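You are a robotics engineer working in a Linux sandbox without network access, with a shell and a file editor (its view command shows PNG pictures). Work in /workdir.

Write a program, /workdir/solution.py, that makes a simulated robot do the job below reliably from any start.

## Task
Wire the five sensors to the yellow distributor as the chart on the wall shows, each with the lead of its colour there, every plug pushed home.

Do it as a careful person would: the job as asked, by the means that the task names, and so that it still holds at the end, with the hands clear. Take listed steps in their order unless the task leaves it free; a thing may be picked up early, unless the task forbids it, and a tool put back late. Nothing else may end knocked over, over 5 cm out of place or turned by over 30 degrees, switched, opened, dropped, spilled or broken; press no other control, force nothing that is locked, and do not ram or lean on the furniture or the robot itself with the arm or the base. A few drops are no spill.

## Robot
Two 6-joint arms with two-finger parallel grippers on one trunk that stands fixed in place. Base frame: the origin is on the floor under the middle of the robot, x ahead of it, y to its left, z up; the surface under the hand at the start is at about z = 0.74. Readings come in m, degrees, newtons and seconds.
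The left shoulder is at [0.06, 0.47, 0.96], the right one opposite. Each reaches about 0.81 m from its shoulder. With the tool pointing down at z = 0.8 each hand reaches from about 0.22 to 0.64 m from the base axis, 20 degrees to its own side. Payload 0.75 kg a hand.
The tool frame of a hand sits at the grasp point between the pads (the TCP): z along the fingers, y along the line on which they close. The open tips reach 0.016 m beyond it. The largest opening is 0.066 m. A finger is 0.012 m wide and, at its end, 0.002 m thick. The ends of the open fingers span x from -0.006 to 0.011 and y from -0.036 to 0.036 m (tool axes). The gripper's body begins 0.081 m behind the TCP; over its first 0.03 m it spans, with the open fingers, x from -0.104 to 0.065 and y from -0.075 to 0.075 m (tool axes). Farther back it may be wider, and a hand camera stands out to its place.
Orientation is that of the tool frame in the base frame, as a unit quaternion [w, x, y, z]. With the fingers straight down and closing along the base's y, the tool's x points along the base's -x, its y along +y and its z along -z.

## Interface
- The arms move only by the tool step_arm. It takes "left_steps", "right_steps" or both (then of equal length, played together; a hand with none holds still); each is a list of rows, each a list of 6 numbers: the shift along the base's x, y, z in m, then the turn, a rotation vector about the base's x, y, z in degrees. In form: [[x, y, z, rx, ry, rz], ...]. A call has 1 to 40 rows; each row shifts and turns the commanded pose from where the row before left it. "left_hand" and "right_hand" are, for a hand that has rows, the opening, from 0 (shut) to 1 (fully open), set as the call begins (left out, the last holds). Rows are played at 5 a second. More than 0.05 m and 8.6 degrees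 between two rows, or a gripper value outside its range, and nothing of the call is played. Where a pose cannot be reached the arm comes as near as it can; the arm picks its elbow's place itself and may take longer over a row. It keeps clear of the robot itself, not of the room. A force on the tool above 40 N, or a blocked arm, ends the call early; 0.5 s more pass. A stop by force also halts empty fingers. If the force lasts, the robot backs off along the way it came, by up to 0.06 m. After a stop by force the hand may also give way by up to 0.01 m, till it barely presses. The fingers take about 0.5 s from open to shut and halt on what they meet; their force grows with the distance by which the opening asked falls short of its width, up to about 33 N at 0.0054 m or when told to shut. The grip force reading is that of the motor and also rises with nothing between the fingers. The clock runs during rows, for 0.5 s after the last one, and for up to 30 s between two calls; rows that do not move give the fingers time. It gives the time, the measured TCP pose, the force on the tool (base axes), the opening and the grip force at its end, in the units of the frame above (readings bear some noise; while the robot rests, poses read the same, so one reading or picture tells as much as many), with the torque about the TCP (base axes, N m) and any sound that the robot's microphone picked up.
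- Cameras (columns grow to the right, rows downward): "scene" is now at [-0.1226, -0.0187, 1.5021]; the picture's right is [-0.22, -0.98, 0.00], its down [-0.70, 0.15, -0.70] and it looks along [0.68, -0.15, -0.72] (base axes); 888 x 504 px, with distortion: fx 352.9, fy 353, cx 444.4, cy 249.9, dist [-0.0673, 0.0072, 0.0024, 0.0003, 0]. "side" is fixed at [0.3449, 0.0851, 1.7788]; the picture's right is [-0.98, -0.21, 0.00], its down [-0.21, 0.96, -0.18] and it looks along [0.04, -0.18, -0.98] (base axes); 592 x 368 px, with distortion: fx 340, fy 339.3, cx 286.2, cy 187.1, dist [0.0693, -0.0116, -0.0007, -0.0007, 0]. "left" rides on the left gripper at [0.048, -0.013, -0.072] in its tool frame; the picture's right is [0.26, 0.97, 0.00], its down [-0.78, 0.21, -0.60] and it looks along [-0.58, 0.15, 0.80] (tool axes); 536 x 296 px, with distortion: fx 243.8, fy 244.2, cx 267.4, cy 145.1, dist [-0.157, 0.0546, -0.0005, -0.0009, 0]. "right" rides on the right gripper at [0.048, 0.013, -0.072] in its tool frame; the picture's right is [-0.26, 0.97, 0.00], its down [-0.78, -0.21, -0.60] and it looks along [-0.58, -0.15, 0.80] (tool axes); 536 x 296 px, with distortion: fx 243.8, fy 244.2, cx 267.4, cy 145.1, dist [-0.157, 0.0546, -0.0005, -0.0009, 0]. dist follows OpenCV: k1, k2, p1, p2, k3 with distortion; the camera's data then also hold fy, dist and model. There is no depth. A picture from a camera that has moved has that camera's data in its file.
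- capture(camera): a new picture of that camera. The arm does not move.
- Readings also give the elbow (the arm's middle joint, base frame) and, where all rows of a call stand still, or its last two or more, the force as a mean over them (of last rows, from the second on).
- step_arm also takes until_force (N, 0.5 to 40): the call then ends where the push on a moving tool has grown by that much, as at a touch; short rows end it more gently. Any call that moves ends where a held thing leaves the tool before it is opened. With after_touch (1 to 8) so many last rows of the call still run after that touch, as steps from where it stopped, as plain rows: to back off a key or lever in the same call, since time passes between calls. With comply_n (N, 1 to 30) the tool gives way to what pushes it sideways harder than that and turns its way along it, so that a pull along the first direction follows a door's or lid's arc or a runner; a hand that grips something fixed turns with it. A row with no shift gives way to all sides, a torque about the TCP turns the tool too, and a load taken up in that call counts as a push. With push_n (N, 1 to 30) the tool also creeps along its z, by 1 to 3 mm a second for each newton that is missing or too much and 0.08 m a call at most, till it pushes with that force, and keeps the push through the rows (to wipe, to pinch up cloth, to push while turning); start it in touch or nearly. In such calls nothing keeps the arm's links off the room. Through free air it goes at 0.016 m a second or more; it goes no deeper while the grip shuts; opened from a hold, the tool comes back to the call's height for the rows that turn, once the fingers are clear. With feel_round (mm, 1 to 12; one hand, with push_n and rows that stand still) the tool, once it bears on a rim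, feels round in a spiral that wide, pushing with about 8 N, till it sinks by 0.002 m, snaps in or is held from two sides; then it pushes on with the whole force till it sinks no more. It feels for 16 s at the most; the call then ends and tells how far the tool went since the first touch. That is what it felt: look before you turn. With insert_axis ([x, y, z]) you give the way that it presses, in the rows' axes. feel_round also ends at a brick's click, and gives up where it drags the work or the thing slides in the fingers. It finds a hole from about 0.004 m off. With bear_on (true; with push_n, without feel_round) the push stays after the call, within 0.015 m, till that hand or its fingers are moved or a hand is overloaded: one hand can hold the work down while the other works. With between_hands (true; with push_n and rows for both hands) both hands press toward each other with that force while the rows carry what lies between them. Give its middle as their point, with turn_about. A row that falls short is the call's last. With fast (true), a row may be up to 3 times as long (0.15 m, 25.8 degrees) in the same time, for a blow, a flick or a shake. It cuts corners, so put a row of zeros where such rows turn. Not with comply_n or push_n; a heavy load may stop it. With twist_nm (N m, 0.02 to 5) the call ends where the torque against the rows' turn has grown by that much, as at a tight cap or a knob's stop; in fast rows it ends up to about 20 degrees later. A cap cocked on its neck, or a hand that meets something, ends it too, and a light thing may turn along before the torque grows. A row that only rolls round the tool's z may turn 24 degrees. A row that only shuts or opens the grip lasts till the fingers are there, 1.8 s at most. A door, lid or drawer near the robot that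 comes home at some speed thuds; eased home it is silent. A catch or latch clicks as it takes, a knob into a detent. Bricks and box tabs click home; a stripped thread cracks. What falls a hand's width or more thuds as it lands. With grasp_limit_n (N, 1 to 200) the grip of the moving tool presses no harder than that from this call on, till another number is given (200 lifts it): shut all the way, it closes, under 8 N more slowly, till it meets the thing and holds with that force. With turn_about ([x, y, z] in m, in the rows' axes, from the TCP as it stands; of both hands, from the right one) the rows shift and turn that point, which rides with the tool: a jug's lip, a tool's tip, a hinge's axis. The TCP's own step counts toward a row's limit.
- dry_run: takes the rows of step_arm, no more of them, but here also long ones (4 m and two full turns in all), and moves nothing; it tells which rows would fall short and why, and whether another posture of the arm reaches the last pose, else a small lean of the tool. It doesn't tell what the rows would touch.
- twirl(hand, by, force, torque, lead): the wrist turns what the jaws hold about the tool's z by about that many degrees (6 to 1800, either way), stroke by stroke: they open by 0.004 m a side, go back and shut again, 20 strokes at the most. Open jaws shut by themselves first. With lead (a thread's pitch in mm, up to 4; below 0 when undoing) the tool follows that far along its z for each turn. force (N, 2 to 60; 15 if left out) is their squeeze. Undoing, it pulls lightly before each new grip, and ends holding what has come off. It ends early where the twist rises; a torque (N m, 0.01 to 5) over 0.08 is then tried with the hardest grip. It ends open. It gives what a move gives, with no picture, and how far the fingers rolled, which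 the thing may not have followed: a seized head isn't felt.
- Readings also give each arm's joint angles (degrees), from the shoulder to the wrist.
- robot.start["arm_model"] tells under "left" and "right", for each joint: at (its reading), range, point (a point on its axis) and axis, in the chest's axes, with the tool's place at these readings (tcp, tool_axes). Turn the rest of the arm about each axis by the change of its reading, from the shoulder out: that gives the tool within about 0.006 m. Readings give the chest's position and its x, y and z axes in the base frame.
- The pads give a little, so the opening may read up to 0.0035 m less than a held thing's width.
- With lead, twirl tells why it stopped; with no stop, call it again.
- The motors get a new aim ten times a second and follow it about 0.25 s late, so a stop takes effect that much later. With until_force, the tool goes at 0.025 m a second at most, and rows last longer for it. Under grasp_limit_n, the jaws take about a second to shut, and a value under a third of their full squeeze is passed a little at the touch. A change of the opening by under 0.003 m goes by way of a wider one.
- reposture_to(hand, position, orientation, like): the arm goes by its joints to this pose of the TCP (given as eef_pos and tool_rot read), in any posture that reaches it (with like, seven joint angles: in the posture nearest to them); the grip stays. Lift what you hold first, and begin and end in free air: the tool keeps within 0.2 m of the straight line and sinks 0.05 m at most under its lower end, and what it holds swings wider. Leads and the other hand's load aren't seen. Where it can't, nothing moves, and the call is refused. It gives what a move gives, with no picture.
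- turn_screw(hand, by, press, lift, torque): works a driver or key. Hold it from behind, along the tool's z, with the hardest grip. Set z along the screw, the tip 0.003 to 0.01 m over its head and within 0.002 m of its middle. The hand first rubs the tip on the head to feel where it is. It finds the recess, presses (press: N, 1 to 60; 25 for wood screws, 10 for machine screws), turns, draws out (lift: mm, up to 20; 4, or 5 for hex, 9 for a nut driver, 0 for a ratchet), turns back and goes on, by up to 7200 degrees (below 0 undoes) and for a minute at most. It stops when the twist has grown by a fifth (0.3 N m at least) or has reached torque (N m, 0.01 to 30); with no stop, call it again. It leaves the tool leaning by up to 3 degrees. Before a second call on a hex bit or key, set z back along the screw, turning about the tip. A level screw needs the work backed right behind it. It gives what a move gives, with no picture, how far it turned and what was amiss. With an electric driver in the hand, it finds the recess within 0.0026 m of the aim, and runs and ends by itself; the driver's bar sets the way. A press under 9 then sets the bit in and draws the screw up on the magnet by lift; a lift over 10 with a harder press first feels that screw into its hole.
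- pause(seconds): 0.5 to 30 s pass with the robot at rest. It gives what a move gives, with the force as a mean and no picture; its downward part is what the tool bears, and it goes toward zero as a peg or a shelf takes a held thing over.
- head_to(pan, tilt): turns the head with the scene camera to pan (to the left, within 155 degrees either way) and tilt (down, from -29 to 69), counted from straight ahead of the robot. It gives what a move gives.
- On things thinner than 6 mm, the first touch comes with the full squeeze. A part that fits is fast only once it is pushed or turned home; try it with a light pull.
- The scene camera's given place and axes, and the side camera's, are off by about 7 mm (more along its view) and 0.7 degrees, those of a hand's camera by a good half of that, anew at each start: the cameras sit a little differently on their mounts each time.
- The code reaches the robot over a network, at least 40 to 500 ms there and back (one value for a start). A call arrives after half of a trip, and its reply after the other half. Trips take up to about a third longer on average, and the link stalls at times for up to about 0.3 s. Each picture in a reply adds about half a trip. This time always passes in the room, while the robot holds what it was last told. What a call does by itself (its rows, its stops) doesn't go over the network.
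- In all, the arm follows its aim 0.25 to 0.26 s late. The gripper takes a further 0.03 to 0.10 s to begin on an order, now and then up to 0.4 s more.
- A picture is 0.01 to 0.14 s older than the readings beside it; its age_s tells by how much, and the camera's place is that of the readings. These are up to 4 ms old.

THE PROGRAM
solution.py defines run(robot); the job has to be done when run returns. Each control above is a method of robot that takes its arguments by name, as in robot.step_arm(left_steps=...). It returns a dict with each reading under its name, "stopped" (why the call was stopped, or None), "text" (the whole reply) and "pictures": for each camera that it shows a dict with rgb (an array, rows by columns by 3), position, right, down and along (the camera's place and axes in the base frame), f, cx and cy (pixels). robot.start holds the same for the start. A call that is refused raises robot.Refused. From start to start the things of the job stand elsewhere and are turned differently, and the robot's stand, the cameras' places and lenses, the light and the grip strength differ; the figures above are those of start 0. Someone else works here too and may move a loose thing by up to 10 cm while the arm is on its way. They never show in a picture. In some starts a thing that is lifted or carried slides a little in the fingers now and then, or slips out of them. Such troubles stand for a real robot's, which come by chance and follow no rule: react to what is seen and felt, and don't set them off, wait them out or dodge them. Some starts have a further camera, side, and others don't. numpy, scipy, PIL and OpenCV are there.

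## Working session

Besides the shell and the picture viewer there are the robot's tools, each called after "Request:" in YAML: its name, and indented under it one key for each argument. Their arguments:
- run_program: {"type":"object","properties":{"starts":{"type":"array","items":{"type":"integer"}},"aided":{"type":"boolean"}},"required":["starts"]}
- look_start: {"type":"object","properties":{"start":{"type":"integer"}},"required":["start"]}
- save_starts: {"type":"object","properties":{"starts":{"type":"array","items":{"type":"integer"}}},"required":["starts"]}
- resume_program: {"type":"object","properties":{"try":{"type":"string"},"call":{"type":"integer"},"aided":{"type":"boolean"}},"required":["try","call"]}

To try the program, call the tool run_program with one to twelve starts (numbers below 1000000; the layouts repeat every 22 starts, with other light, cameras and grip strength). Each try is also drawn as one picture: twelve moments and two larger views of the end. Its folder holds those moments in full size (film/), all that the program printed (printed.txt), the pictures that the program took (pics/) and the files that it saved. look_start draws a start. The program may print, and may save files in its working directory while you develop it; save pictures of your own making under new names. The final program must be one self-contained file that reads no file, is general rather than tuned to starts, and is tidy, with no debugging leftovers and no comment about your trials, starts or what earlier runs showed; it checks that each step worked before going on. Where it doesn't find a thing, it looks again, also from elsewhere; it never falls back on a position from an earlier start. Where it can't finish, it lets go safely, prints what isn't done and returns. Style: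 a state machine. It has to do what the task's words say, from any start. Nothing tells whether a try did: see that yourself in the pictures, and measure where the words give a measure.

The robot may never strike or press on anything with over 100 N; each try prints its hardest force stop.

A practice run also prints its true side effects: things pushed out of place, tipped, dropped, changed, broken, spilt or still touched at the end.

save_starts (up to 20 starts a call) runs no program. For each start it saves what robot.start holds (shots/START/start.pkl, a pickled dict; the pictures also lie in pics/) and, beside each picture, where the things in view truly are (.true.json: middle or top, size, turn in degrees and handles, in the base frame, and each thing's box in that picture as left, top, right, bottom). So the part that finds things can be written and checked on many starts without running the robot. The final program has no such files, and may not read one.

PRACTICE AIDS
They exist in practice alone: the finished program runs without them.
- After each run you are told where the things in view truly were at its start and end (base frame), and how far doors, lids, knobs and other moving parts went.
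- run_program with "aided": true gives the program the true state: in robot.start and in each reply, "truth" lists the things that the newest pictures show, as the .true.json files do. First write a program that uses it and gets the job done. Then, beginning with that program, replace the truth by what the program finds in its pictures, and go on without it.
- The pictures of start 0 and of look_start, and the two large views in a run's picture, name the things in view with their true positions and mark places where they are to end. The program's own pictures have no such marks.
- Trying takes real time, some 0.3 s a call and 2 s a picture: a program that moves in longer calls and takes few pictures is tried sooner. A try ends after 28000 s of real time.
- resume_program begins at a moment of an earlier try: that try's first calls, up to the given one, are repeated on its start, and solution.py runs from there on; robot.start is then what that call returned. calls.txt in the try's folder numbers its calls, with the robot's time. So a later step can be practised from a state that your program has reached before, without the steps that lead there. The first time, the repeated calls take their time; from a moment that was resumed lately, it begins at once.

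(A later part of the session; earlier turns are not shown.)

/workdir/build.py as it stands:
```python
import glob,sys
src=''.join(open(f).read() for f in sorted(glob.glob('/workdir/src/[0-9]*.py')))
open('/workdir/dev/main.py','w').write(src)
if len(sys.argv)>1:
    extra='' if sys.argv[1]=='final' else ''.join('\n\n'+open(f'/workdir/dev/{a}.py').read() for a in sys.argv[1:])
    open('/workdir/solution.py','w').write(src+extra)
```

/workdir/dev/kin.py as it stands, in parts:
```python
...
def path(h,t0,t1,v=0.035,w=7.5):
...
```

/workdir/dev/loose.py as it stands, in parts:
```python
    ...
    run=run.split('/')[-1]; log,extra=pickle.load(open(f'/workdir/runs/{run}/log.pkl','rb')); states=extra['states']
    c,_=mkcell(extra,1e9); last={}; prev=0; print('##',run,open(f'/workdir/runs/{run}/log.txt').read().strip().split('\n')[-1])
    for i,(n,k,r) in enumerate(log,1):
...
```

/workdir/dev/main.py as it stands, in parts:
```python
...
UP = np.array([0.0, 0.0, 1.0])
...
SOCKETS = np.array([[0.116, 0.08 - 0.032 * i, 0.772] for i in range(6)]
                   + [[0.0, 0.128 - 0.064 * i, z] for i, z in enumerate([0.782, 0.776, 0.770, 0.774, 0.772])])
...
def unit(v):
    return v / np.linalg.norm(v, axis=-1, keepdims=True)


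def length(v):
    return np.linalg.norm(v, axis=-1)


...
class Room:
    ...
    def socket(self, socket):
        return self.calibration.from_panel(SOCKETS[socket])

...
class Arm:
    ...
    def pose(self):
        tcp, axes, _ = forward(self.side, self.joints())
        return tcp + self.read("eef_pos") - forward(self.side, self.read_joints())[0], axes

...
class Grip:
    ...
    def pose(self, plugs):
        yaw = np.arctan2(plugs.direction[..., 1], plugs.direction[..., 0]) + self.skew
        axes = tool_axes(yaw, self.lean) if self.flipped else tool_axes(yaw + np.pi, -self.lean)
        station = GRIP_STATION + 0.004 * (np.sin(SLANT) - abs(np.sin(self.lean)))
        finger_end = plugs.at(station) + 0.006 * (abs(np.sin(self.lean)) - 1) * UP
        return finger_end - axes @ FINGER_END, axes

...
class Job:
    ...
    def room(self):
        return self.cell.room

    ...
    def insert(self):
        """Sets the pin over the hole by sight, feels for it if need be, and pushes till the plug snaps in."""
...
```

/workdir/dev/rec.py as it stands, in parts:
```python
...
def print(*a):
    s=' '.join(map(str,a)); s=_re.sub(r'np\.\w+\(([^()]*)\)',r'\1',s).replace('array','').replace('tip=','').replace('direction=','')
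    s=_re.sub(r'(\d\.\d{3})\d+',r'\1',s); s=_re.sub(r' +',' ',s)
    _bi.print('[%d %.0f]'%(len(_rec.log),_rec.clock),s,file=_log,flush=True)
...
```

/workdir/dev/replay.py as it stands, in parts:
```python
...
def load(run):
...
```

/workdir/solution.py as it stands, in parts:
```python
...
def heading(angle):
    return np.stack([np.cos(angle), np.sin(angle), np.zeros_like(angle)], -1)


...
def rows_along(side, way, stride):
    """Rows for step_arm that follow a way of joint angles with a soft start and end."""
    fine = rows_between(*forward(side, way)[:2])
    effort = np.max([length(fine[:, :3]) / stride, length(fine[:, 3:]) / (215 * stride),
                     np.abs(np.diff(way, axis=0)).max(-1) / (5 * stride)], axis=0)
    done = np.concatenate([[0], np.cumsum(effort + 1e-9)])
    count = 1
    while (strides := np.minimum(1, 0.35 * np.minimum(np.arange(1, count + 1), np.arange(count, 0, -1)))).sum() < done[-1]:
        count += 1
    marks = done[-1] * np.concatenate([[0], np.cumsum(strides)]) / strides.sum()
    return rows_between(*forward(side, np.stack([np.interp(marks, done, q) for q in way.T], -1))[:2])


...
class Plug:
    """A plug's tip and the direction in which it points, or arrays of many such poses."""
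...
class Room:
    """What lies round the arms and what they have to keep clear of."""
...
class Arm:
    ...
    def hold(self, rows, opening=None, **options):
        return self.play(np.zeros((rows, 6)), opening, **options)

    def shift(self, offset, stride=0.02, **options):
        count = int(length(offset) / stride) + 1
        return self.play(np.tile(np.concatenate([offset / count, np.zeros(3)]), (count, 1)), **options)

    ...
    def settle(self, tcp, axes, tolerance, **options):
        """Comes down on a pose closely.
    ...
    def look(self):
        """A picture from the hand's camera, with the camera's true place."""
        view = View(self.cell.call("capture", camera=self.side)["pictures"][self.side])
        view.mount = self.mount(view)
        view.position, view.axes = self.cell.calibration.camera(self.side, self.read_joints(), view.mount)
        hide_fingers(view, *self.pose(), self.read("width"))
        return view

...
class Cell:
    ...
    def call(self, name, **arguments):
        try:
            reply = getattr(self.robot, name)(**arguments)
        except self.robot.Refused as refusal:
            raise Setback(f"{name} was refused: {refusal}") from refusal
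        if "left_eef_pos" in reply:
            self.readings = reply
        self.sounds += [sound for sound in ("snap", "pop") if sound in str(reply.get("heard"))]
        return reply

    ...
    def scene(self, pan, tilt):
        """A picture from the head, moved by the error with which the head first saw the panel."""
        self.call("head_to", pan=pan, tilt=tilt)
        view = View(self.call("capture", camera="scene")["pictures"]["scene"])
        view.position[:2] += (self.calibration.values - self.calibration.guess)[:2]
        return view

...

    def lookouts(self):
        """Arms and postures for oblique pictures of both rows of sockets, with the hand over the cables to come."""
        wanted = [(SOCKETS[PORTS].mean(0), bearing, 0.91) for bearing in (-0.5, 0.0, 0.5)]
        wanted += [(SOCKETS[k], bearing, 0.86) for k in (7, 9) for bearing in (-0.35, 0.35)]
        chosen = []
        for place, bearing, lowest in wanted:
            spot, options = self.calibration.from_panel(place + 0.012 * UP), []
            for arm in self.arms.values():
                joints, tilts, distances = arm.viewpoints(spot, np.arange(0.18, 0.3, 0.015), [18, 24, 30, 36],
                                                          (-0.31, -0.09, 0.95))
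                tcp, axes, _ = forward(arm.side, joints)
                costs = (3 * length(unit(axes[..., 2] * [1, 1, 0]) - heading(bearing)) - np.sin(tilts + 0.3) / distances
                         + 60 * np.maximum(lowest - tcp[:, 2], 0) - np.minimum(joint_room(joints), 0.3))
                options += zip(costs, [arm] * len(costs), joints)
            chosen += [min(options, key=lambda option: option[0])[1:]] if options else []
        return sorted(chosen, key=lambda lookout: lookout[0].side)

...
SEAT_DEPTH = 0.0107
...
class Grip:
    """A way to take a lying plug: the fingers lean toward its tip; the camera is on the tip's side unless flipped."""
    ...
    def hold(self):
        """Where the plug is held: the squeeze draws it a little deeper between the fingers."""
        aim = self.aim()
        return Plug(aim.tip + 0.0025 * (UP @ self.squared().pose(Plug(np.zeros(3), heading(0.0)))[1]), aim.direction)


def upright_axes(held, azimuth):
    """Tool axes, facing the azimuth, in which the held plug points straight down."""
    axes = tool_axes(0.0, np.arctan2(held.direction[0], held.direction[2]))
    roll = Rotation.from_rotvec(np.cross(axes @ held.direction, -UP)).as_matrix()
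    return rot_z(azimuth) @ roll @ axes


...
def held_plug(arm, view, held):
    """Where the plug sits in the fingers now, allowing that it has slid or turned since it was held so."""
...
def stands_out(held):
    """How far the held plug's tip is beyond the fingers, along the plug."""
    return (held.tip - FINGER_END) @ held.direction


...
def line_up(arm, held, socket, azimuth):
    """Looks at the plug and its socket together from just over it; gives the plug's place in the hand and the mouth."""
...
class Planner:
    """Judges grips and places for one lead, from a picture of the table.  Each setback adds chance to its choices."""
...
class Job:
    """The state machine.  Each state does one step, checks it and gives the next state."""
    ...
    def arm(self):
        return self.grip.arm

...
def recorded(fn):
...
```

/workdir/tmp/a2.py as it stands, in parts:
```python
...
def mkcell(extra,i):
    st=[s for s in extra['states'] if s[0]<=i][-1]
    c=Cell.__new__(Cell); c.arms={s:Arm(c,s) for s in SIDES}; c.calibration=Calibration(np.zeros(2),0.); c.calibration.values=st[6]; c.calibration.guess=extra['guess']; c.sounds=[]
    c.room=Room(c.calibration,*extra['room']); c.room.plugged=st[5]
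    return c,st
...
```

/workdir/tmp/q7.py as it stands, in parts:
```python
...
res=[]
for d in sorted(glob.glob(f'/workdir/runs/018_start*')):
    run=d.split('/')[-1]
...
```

```bash
cd /workdir && export OMP_NUM_THREADS=1 && cat > tmp/q11.py <<'EOF'
import sys,glob; sys.path.insert(0,'/workdir/tmp'); sys.path.insert(0,'/workdir/dev')
from a2 import *
from rises import kind
rows=[]
for d in sorted(glob.glob(f'/workdir/runs/{sys.argv[1]}_start*')):
    run=d.split('/')[-1]
    log,extra=pickle.load(open(f'/workdir/runs/{run}/log.pkl','rb')); S=extra['states']; c,_=mkcell(extra,1e9)
    for j,st in enumerate(S[:-2]):
        if st[1]!='release': continue
        a=st[0]; 
        if log[a-1][1].get('push_n')!=16: continue
        side='left' if 'left_steps' in log[a-1][1] else 'right'; out=[]; H=[]; P=[]
        for i in range(a-3,S[j+1][0]):
            n,k,r=log[i]; c.readings=r; tcp,ax=c.arms[side].pose()
            ps=[x for x in r.get('truth') or [] if x['name']==st[2]+' plug' and length(np.array(x['centre'])-c.room.socket(st[3])-0.015*UP)<0.02]
            if not ps: H.append((np.nan,np.nan)); P.append(tcp); continue
            H.append((round((ps[0]['centre'][2]-SOCKETS[st[3],2])*1e3),ps[0].get('tilt',0))); P.append(tcp)
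            if i==a-1: F=np.array(r[side+'_contact_force']); A=ax
        fw=unit(A[:,2]*[1,1,0]); sd=np.cross(UP,fw); M=np.array([fw,sd,UP])
        if len(H)<6: continue
        rows.append((run[9:],a,st[3],H[:6],[M@(P[q+1]-P[q])*1e3 for q in range(3)],M@F))
rows.sort(key=lambda r:r[3][5][0])
for r in rows: print(r[0],r[1],r[2],' '.join('%.0f/%.0f'%h for h in r[3][1:]),' feel',r[4][0].round(0),'push',r[4][1].round(0),'open',r[4][2].round(0),'F',r[5].round(0))
EOF
python tmp/q11.py 018 | awk 'NR%3==0 || NR>95'
```

```text
10 376 8 13/1 13/1 13/1 13/1 13/1  feel [-1. -1. -9.] push [-0.  0. -0.] open [-1.  1. -7.] F [ -1. -17.  20.]
11 603 7 13/1 13/2 13/1 13/1 13/1  feel [ 0.  0. -7.] push [ 1.  0. -0.] open [-0. -0.  0.] F [ -9. -20.  20.]
13 310 6 15/1 13/1 13/1 13/1 13/1  feel [-1.  0. -6.] push [-0.  0. -3.] open [ 0. -0.  1.] F [  1. -22.  17.]
14 229 6 15/1 13/2 13/1 13/1 13/1  feel [ 0.  1. -6.] push [ 1.  0. -2.] open [ -1.   1. -10.] F [ -9. -15.  18.]
14 468 5 13/1 13/3 13/2 13/2 13/2  feel [ 1. -1. -6.] push [ 1. -0. -1.] open [-2. -2. -6.] F [-12.  12.  18.]
16 101 0 13/1 13/2 13/1 13/1 13/1  feel [ 1. -0. -8.] push [ 1. -0. -0.] open [-1. -1. -8.] F [-14.  13.  17.]
2 215 7 13/0 13/0 13/0 13/0 13/0  feel [ 1.  0. -7.] push [ 0.  0. -0.] open [-1. -0. -0.] F [ -7. -11.  18.]
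2 349 6 15/1 13/1 13/1 13/1 13/1  feel [ 0.  0. -7.] push [ 1.  0. -2.] open [-1. -0.  0.] F [ -8. -14.  20.]
2 547 10 13/0 13/3 13/2 13/2 13/2  feel [ 1.  0. -7.] push [ 1.  0. -1.] open [-0. -0.  0.] F [-5. -4. 11.]
4 377 2 14/2 13/1 13/1 13/1 13/1  feel [-1.  0. -7.] push [ 0. -1. -2.] open [-0.  1. -0.] F [-8. 19. 19.]
5 101 7 14/3 13/3 13/2 13/2 13/2  feel [-1.  3. -9.] push [ 0. -1. -1.] open [-1.  0. -8.] F [-11.  18.  21.]
5 195 1 13/1 13/4 13/3 13/2 13/2  feel [ 1. -0. -8.] push [ 1. -1. -0.] open [ 1. -2. -4.] F [-14.   9.  18.]
5 447 8 13/0 13/2 13/1 13/2 13/2  feel [-1.  0. -9.] push [ 1. -0. -1.] open [-1. -1. -9.] F [-19.  18.  20.]
5 598 5 13/2 13/0 13/0 13/0 13/0  feel [ 1. -0. -7.] push [ 1. -0. -1.] open [ 0. -3. -1.] F [-16.   9.  19.]
6 220 6 14/1 13/0 13/0 13/0 13/0  feel [-0.  0. -9.] push [-0.  0. -1.] open [-1.  1. -7.] F [ -9. -19.  19.]
6 556 5 14/1 13/3 13/2 13/2 13/2  feel [-0.  0. -7.] push [ 2. -0. -2.] open [-0.  0. -0.] F [-14.   8.  17.]
8 271 6 13/3 13/1 13/1 13/1 13/1  feel [  2.   1. -10.] push [ 2.  0. -1.] open [-1.  1. -7.] F [-16. -17.  19.]
9 304 6 13/0 13/1 13/1 13/2 13/2  feel [-1. -1. -9.] push [ 1.  0. -0.] open [-1. -0. -0.] F [-17. -18.  19.]
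9 464 10 13/0 13/3 13/2 13/2 13/2  feel [ 0. -0. -6.] push [ 1.  0. -0.] open [-0.  1. -0.] F [-11.  -7.  15.]
10 285 6 14/4 14/8 14/5 14/2 14/2  feel [ 0.  0. -8.] push [ 2.  1. -1.] open [-0. -0.  0.] F [-15. -10.  18.]
11 137 0 13/3 14/9 14/4 14/4 14/4  feel [  1.   1. -10.] push [ 2. -0. -1.] open [ 1. -1. -6.] F [-18.   9.  18.]
11 671 6 14/4 14/8 14/4 14/1 14/1  feel [ 1. -1. -8.] push [ 2.  0. -1.] open [-1.  0. -0.] F [-17. -14.  17.]
13 242 2 14/3 13/4 14/3 14/2 14/2  feel [-1.  1. -8.] push [ 0. -1. -1.] open [-0.  0.  0.] F [-13.  13.  18.]
14 170 9 13/2 14/7 14/4 14/4 14/4  feel [ 0.  0. -6.] push [ 2.  0. -1.] open [-3. -0. -7.] F [-9. -6. 15.]
14 441 10 14/4 14/7 14/3 14/3 14/3  feel [ 2.  0. -7.] push [ 1.  0. -1.] open [-2.  2. -4.] F [-7. -6. 10.]
15 414 6 15/2 14/5 14/4 14/4 14/4  feel [ 1. -0. -7.] push [ 4.  1. -2.] open [0. 0. 0.] F [-10.  -8.  20.]
16 421 9 14/8 14/11 14/4 14/2 14/2  feel [ 4.  0. -7.] push [ 2. -0. -0.] open [-1.  0. -8.] F [-17.  14.  18.]
2 104 7 13/1 14/8 14/4 14/3 14/3  feel [  1.   0. -10.] push [ 4. -0. -0.] open [-0. -0.  0.] F [-19.  11.  19.]
4 224 0 14/1 13/3 14/3 14/2 14/2  feel [ 0.  1. -9.] push [ 2.  0. -1.] open [-0. -0.  0.] F [-15. -15.  19.]
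4 488 8 13/4 14/7 14/5 14/5 14/5  feel [ 2. -0. -7.] push [ 2.  0. -1.] open [-1.  0. -0.] F [-10.  -8.  17.]
6 165 9 14/3 13/6 14/4 14/4 14/4  feel [-0.  0. -9.] push [ 1.  0. -1.] open [-0.  0.  0.] F [-8. -6. 12.]
6 395 4 14/4 14/7 14/4 14/4 14/4  feel [ 1.  0. -7.] push [ 1. -1. -1.] open [0. 0. 1.] F [-11.  11.  17.]
6 448 8 14/4 14/6 14/4 14/4 14/4  feel [ 1.  1. -6.] push [ 1.  0. -1.] open [-0. -0.  0.] F [-8. -9. 17.]
8 107 7 13/0 13/4 13/3 14/1 14/1  feel [ 0.  0. -9.] push [ 2. -0. -1.] open [ -2.  -1. -10.] F [-13.  13.  18.]
8 175 0 14/1 14/10 14/6 14/5 14/4  feel [-1.  0. -7.] push [ 5.  0. -1.] open [-1. -0. -9.] F [-15.  -8.  18.]
8 384 2 15/4 14/6 14/3 14/3 14/3  feel [-3.  1. -7.] push [ 4. -0. -3.] open [ -2.   0. -10.] F [-13.  12.  18.]
8 430 8 14/5 14/11 14/2 14/3 14/3  feel [ 0.  1. -8.] push [ 3. -1. -1.] open [ -1.  -0. -10.] F [-15.  12.  18.]
8 481 4 14/5 14/8 14/5 14/2 14/2  feel [ 0.  1. -7.] push [ 1. -1. -1.] open [-1. -1. -8.] F [-16.  14.  18.]
8 584 5 14/4 14/10 14/3 14/2 14/2  feel [ 1.  1. -7.] push [ 3. -1. -1.] open [ -4.   0. -15.] F [-15.  10.  19.]
9 206 0 13/1 14/6 14/3 14/3 14/3  feel [ 1.  0. -7.] push [ 4. -0. -0.] open [-0. -0. -8.] F [-22.   3.  19.]
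9 274 1 13/0 13/4 14/3 14/3 14/3  feel [-0.  0. -8.] push [ 2. -0. -1.] open [-1.  1.  0.] F [-18.   8.  19.]
9 498 5 14/2 14/6 14/4 14/2 14/2  feel [-0.  1. -8.] push [ 2. -0. -1.] open [0. 1. 0.] F [-16.  11.  19.]
10 406 10 15/1 14/11 15/4 15/2 15/2  feel [ 3.  1. -8.] push [ 4. -0. -2.] open [-1. -0. -8.] F [-15.   9.  17.]
11 200 1 14/6 14/12 15/4 15/4 15/3  feel [ 1.  1. -6.] push [ 4. -0. -1.] open [0. 0. 0.] F [-18.   9.  18.]
11 574 1 15/7 14/16 15/6 15/4 15/4  feel [ 2. -0. -7.] push [ 3. -0. -2.] open [-1.  0.  0.] F [-16.  -0.  16.]
14 99 7 14/6 14/13 15/3 15/3 15/3  feel [  3.   0. -13.] push [ 3. -0. -1.] open [-0.  0.  0.] F [-22.   8.  19.]
15 99 7 14/11 14/15 15/3 15/3 15/3  feel [ 5.  0. -7.] push [ 2. -0. -1.] open [-0. -0.  1.] F [-17.   8.  19.]
9 252 9 15/1 15/7 15/6 15/6 15/6  feel [ 1.  0. -4.] push [ 3. -0. -1.] open [-0.  0. -0.] F [-10. -10.  18.]
```

```bash
cd /workdir && cp -r src tmp/src_v5 && cat > dev/mkexp.py <<'EOF'
"mkexp.py EXP RUN/CALL ...: builds solution.py = src + rec + restore(state of the run whose clock matches) + dev/EXP.py"
import sys,pickle,subprocess,numpy as np,re
exp=sys.argv[1]; L=lambda a:np.asarray(a).tolist(); out={}
for a in sys.argv[2:]:
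    run,call=a.split('/'); call=int(call); run=run if '_' in run else '018_start'+run
    log,extra=pickle.load(open(f'/workdir/runs/{run}/log.pkl','rb'))
    st=[s for s in extra['states'] if s[0]<=call][-1]
    side=[('left' if 'left_steps' in k else 'right') for n,k,r in log[:call] if n=='step_arm'][-1]
    az=[float(m[2]) for l in open(f'/workdir/runs/{run}/log.txt') if (m:=re.match(r'\[(\d+) \d+\] carry (\S+)',l)) and int(m[1])<=call]
    r=[r for n,k,r in log[:call] if 'left_eef_pos' in r][-1]
    out[a]=dict(key=L(r['left_eef_pos'])+L(r['right_eef_pos']),values=L(st[6]),guess=L(extra['guess']),room=L(extra['room']),plugged=st[5],state=st[1],colour=st[2],socket=st[3],anchor=st[4],held=st[7] and L(st[7]),side=side,azimuth=az[-1] if az else 0.,
        lookouts=[(s,L(j),{int(k):L(v) for k,v in m.items()}) for s,j,m in extra.get('lookouts',[])])
    print(a,st[:6],side)
open('/workdir/dev/_state.py','w').write(f'''
_STATES={re.sub(r"np.int64[(]([0-9]+)[)]",lambda m:m[1],repr(out))}
def restore(robot,planner=True):
    job=Job(robot); c=job.cell; key=np.r_[robot.start['left_eef_pos'],robot.start['right_eef_pos']]
    name,S=min(_STATES.items(),key=lambda kv:length(key-kv[1]['key'])); print('restored',name,length(key-S['key']))
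    c.calibration.values=np.array(S['values']); c.calibration.guess=np.array(S['guess']); c.calibration.agreeing=lambda side:7
    c.room=Room(c.calibration,*np.array(S['room'])); c.room.plugged=dict(S['plugged'])
    job.wiring={{'yellow':(6,2),'blue':(7,0),'orange':(8,4),'grey':(9,1),'black':(10,5)}}
    job.colour,job.socket,job.anchor=S['colour'],S['socket'],S['anchor']; job.uppermost=job.colour
    job.held=S['held'] and Plug(*np.array(S['held'])); job.grip=Grip(c.arms[S['side']]); job.azimuth=np.radians(S['azimuth'])
    job.lookouts=[(c.arms[s],np.array(j),{{k:np.array(v) for k,v in m.items()}}) for s,j,m in S['lookouts']]
    if S['state'] in('insert','carry','reseat'):
        job.arm.holding=True
        if job.anchor is not None: job.arm.anchor=c.room.socket(job.anchor)+0.037*UP
    if job.socket is not None: job.other_end=c.room.socket(job.socket if job.anchor is None else job.anchor)
    _rec.extra['states']=[(0,'x',job.colour,job.socket,job.anchor,dict(c.room.plugged),c.calibration.values,None)]; _rec.extra['room']=np.array(S['room']); _rec.extra['guess']=c.calibration.guess
    _rec.extra['lookouts']=[(a.side,j,m) for a,j,m in job.lookouts]
    if planner and job.colour: job.planner=Planner(c,c.scene(-6,48),job.colour,0)
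    job.name=name
    return job
def tr(tag,colour=''):
    print(tag,[(t['name'][:3],t['centre'],t.get('tilt'),t.get('yaw')) for t in _rec.truth if colour+' plug' in t['name'] and (colour or t['centre'][2]>0.76)])
def ht(job):
    ps=[x for x in _rec.truth or [] if x['name']==job.colour+' plug' and length(np.array(x['centre'])-job.room.socket(job.socket)-0.02*UP)<0.03]
    return '%d/%d'%(round((ps[0]['centre'][2]-SOCKETS[job.socket,2])*1e3),ps[0].get('tilt',0)) if ps else '?'
''')
subprocess.run(['python','/workdir/build.py','rec','_state',exp])
EOF
cat > dev/exp4.py <<'EOF'
def exp(robot):
    job=restore(robot,False); c=job.cell; arm=job.arm; held=job.held; az=job.azimuth
    M=np.array([heading(az),heading(az+np.pi/2),UP])
    for ff,fa,pa in ((18,0,0),(10,0,25),(18,15,15),(10,0,40),(14,15,30),(10,0,0)):
        held=held_plug(arm,arm.look(),held)
        held,mouth=line_up(arm,held,job.socket,az)
        axes=upright_axes(held,az); start=mouth-axes@held.tip
        arm.settle(start+0.004*UP,axes,0.001)
        out=[]
        def note(tag): out.append('%s %s %s%s'%(tag,ht(job),(M@(arm.pose()[0]-start)*1e3).round(1),'*' if 'snap' in str(c.readings.get('heard')) else ''))
        axis=lambda a:(-np.cos(np.radians(a))*UP-np.sin(np.radians(a))*heading(az)).tolist()
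        arm.shift(-0.016*UP,stride=0.003,until_force=5); note('touch')
        arm.hold(3,push_n=ff,feel_round=3,insert_axis=axis(fa)); note('feel')
        arm.hold(6,push_n=16,insert_axis=axis(pa)); note('push')
        print('VARIANT',ff,fa,pa,'hold %.0f %.0f'%(np.degrees(np.arcsin(held.direction[0])),stands_out(held)*1e3),' | '.join(out))
        arm.holding=False; arm.hold(3,opening=0.02); print('   opened',ht(job))
        # take it again and pull it out
        held=Grip(arm).hold(); axes=upright_axes(held,az); tcp=mouth-SEAT_DEPTH*UP-axes@held.tip
        arm.settle(tcp,axes,0.001); arm.hold(4,opening=0.0); arm.shift(0.035*UP,stride=0.004)
run=recorded(exp)
EOF
python dev/mkexp.py exp4 15/90 14/88 2/93 11/186 10/396
```

```text
15/90 (90, 'insert', 'blue', 7, None, {}) left
14/88 (88, 'insert', 'blue', 7, None, {}) left
2/93 (93, 'insert', 'blue', 7, None, {}) left
11/186 (186, 'insert', 'grey', 1, None, {7: 'blue', 0: 'blue'}) right
10/396 (396, 'insert', 'black', 10, None, {0: 'blue', 7: 'blue', 9: 'grey', 1: 'grey', 6: 'yellow', 2: 'yellow', 4: 'orange', 8: 'orange'}) left
```

```bash
cd /workdir; ls; ls runs | tail -30; wc -l src/*.py; cat dev/exp4.py; cat dev/mkexp.py
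```

```text
build.py
dev
montage.py
pics
runs
shots
solution.py
src
start0
tmp
011_start7
012_start12
013_start12
014_start12
015_start12
016_start10
016_start11
016_start13
016_start14
016_start15
016_start16
016_start2
016_start4
016_start5
016_start6
016_start8
016_start9
017_start5
018_start10
018_start11
018_start13
018_start14
018_start15
018_start16
018_start2
018_start4
018_start5
018_start6
018_start8
018_start9
  225 src/1_geometry.py
  225 src/2_survey.py
  208 src/3_plugs.py
  390 src/4_motion.py
  325 src/5_skills.py
  158 src/6_plan.py
  344 src/7_job.py
 1875 total
def exp(robot):
    job=restore(robot,False); c=job.cell; arm=job.arm; held=job.held; az=job.azimuth
    M=np.array([heading(az),heading(az+np.pi/2),UP])
    for ff,fa,pa in ((18,0,0),(10,0,25),(18,15,15),(10,0,40),(14,15,30),(10,0,0)):
        held=held_plug(arm,arm.look(),held)
        held,mouth=line_up(arm,held,job.socket,az)
        axes=upright_axes(held,az); start=mouth-axes@held.tip
        arm.settle(start+0.004*UP,axes,0.001)
        out=[]
        def note(tag): out.append('%s %s %s%s'%(tag,ht(job),(M@(arm.pose()[0]-start)*1e3).round(1),'*' if 'snap' in str(c.readings.get('heard')) else ''))
        axis=lambda a:(-np.cos(np.radians(a))*UP-np.sin(np.radians(a))*heading(az)).tolist()
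        arm.shift(-0.016*UP,stride=0.003,until_force=5); note('touch')
        arm.hold(3,push_n=ff,feel_round=3,insert_axis=axis(fa)); note('feel')
        arm.hold(6,push_n=16,insert_axis=axis(pa)); note('push')
        print('VARIANT',ff,fa,pa,'hold %.0f %.0f'%(np.degrees(np.arcsin(held.direction[0])),stands_out(held)*1e3),' | '.join(out))
        arm.holding=False; arm.hold(3,opening=0.02); print('   opened',ht(job))
        # take it again and pull it out
        held=Grip(arm).hold(); axes=upright_axes(held,az); tcp=mouth-SEAT_DEPTH*UP-axes@held.tip
        arm.settle(tcp,axes,0.001); arm.hold(4,opening=0.0); arm.shift(0.035*UP,stride=0.004)
run=recorded(exp)
"mkexp.py EXP RUN/CALL ...: builds solution.py = src + rec + restore(state of the run whose clock matches) + dev/EXP.py"
import sys,pickle,subprocess,numpy as np,re
exp=sys.argv[1]; L=lambda a:np.asarray(a).tolist(); out={}
for a in sys.argv[2:]:
    run,call=a.split('/'); call=int(call); run=run if '_' in run else '018_start'+run
    log,extra=pickle.load(open(f'/workdir/runs/{run}/log.pkl','rb'))
    st=[s for s in extra['states'] if s[0]<=call][-1]
    side=[('left' if 'left_steps' in k else 'right') for n,k,r in log[:call] if n=='step_arm'][-1]
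    az=[float(m[2]) for l in open(f'/workdir/runs/{run}/log.txt') if (m:=re.match(r'\[(\d+) \d+\] carry (\S+)',l)) and int(m[1])<=call]
    r=[r for n,k,r in log[:call] if 'left_eef_pos' in r][-1]
    out[a]=dict(key=L(r['left_eef_pos'])+L(r['right_eef_pos']),values=L(st[6]),guess=L(extra['guess']),room=L(extra['room']),plugged=st[5],state=st[1],colour=st[2],socket=st[3],anchor=st[4],held=st[7] and L(st[7]),side=side,azimuth=az[-1] if az else 0.,
        lookouts=[(s,L(j),{int(k):L(v) for k,v in m.items()}) for s,j,m in extra.get('lookouts',[])])
    print(a,st[:6],side)
open('/workdir/dev/_state.py','w').write(f'''
_STATES={re.sub(r"np.int64[(]([0-9]+)[)]",lambda m:m[1],repr(out))}
def restore(robot,planner=True):
    job=Job(robot); c=job.cell; key=np.r_[robot.start['left_eef_pos'],robot.start['right_eef_pos']]
    name,S=min(_STATES.items(),key=lambda kv:length(key-kv[1]['key'])); print('restored',name,length(key-S['key']))
    c.calibration.values=np.array(S['values']); c.calibration.guess=np.array(S['guess']); c.calibration.agreeing=lambda side:7
    c.room=Room(c.calibration,*np.array(S['room'])); c.room.plugged=dict(S['plugged'])
    job.wiring={{'yellow':(6,2),'blue':(7,0),'orange':(8,4),'grey':(9,1),'black':(10,5)}}
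    job.colour,job.socket,job.anchor=S['colour'],S['socket'],S['anchor']; job.uppermost=job.colour
    job.held=S['held'] and Plug(*np.array(S['held'])); job.grip=Grip(c.arms[S['side']]); job.azimuth=np.radians(S['azimuth'])
    job.lookouts=[(c.arms[s],np.array(j),{{k:np.array(v) for k,v in m.items()}}) for s,j,m in S['lookouts']]
    if S['state'] in('insert','carry','reseat'):
        job.arm.holding=True
        if job.anchor is not None: job.arm.anchor=c.room.socket(job.anchor)+0.037*UP
    if job.socket is not None: job.other_end=c.room.socket(job.socket if job.anchor is None else job.anchor)
    _rec.extra['states']=[(0,'x',job.colour,job.socket,job.anchor,dict(c.room.plugged),c.calibration.values,None)]; _rec.extra['room']=np.array(S['room']); _rec.extra['guess']=c.calibration.guess
    _rec.extra['lookouts']=[(a.side,j,m) for a,j,m in job.lookouts]
    if planner and job.colour: job.planner=Planner(c,c.scene(-6,48),job.colour,0)
    job.name=name
    return job
def tr(tag,colour=''):
    print(tag,[(t['name'][:3],t['centre'],t.get('tilt'),t.get('yaw')) for t in _rec.truth if colour+' plug' in t['name'] and (colour or t['centre'][2]>0.76)])
def ht(job):
    ps=[x for x in _rec.truth or [] if x['name']==job.colour+' plug' and length(np.array(x['centre'])-job.room.socket(job.socket)-0.02*UP)<0.03]
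    return '%d/%d'%(round((ps[0]['centre'][2]-SOCKETS[job.socket,2])*1e3),ps[0].get('tilt',0)) if ps else '?'
''')
subprocess.run(['python','/workdir/build.py','rec','_state',exp])
```

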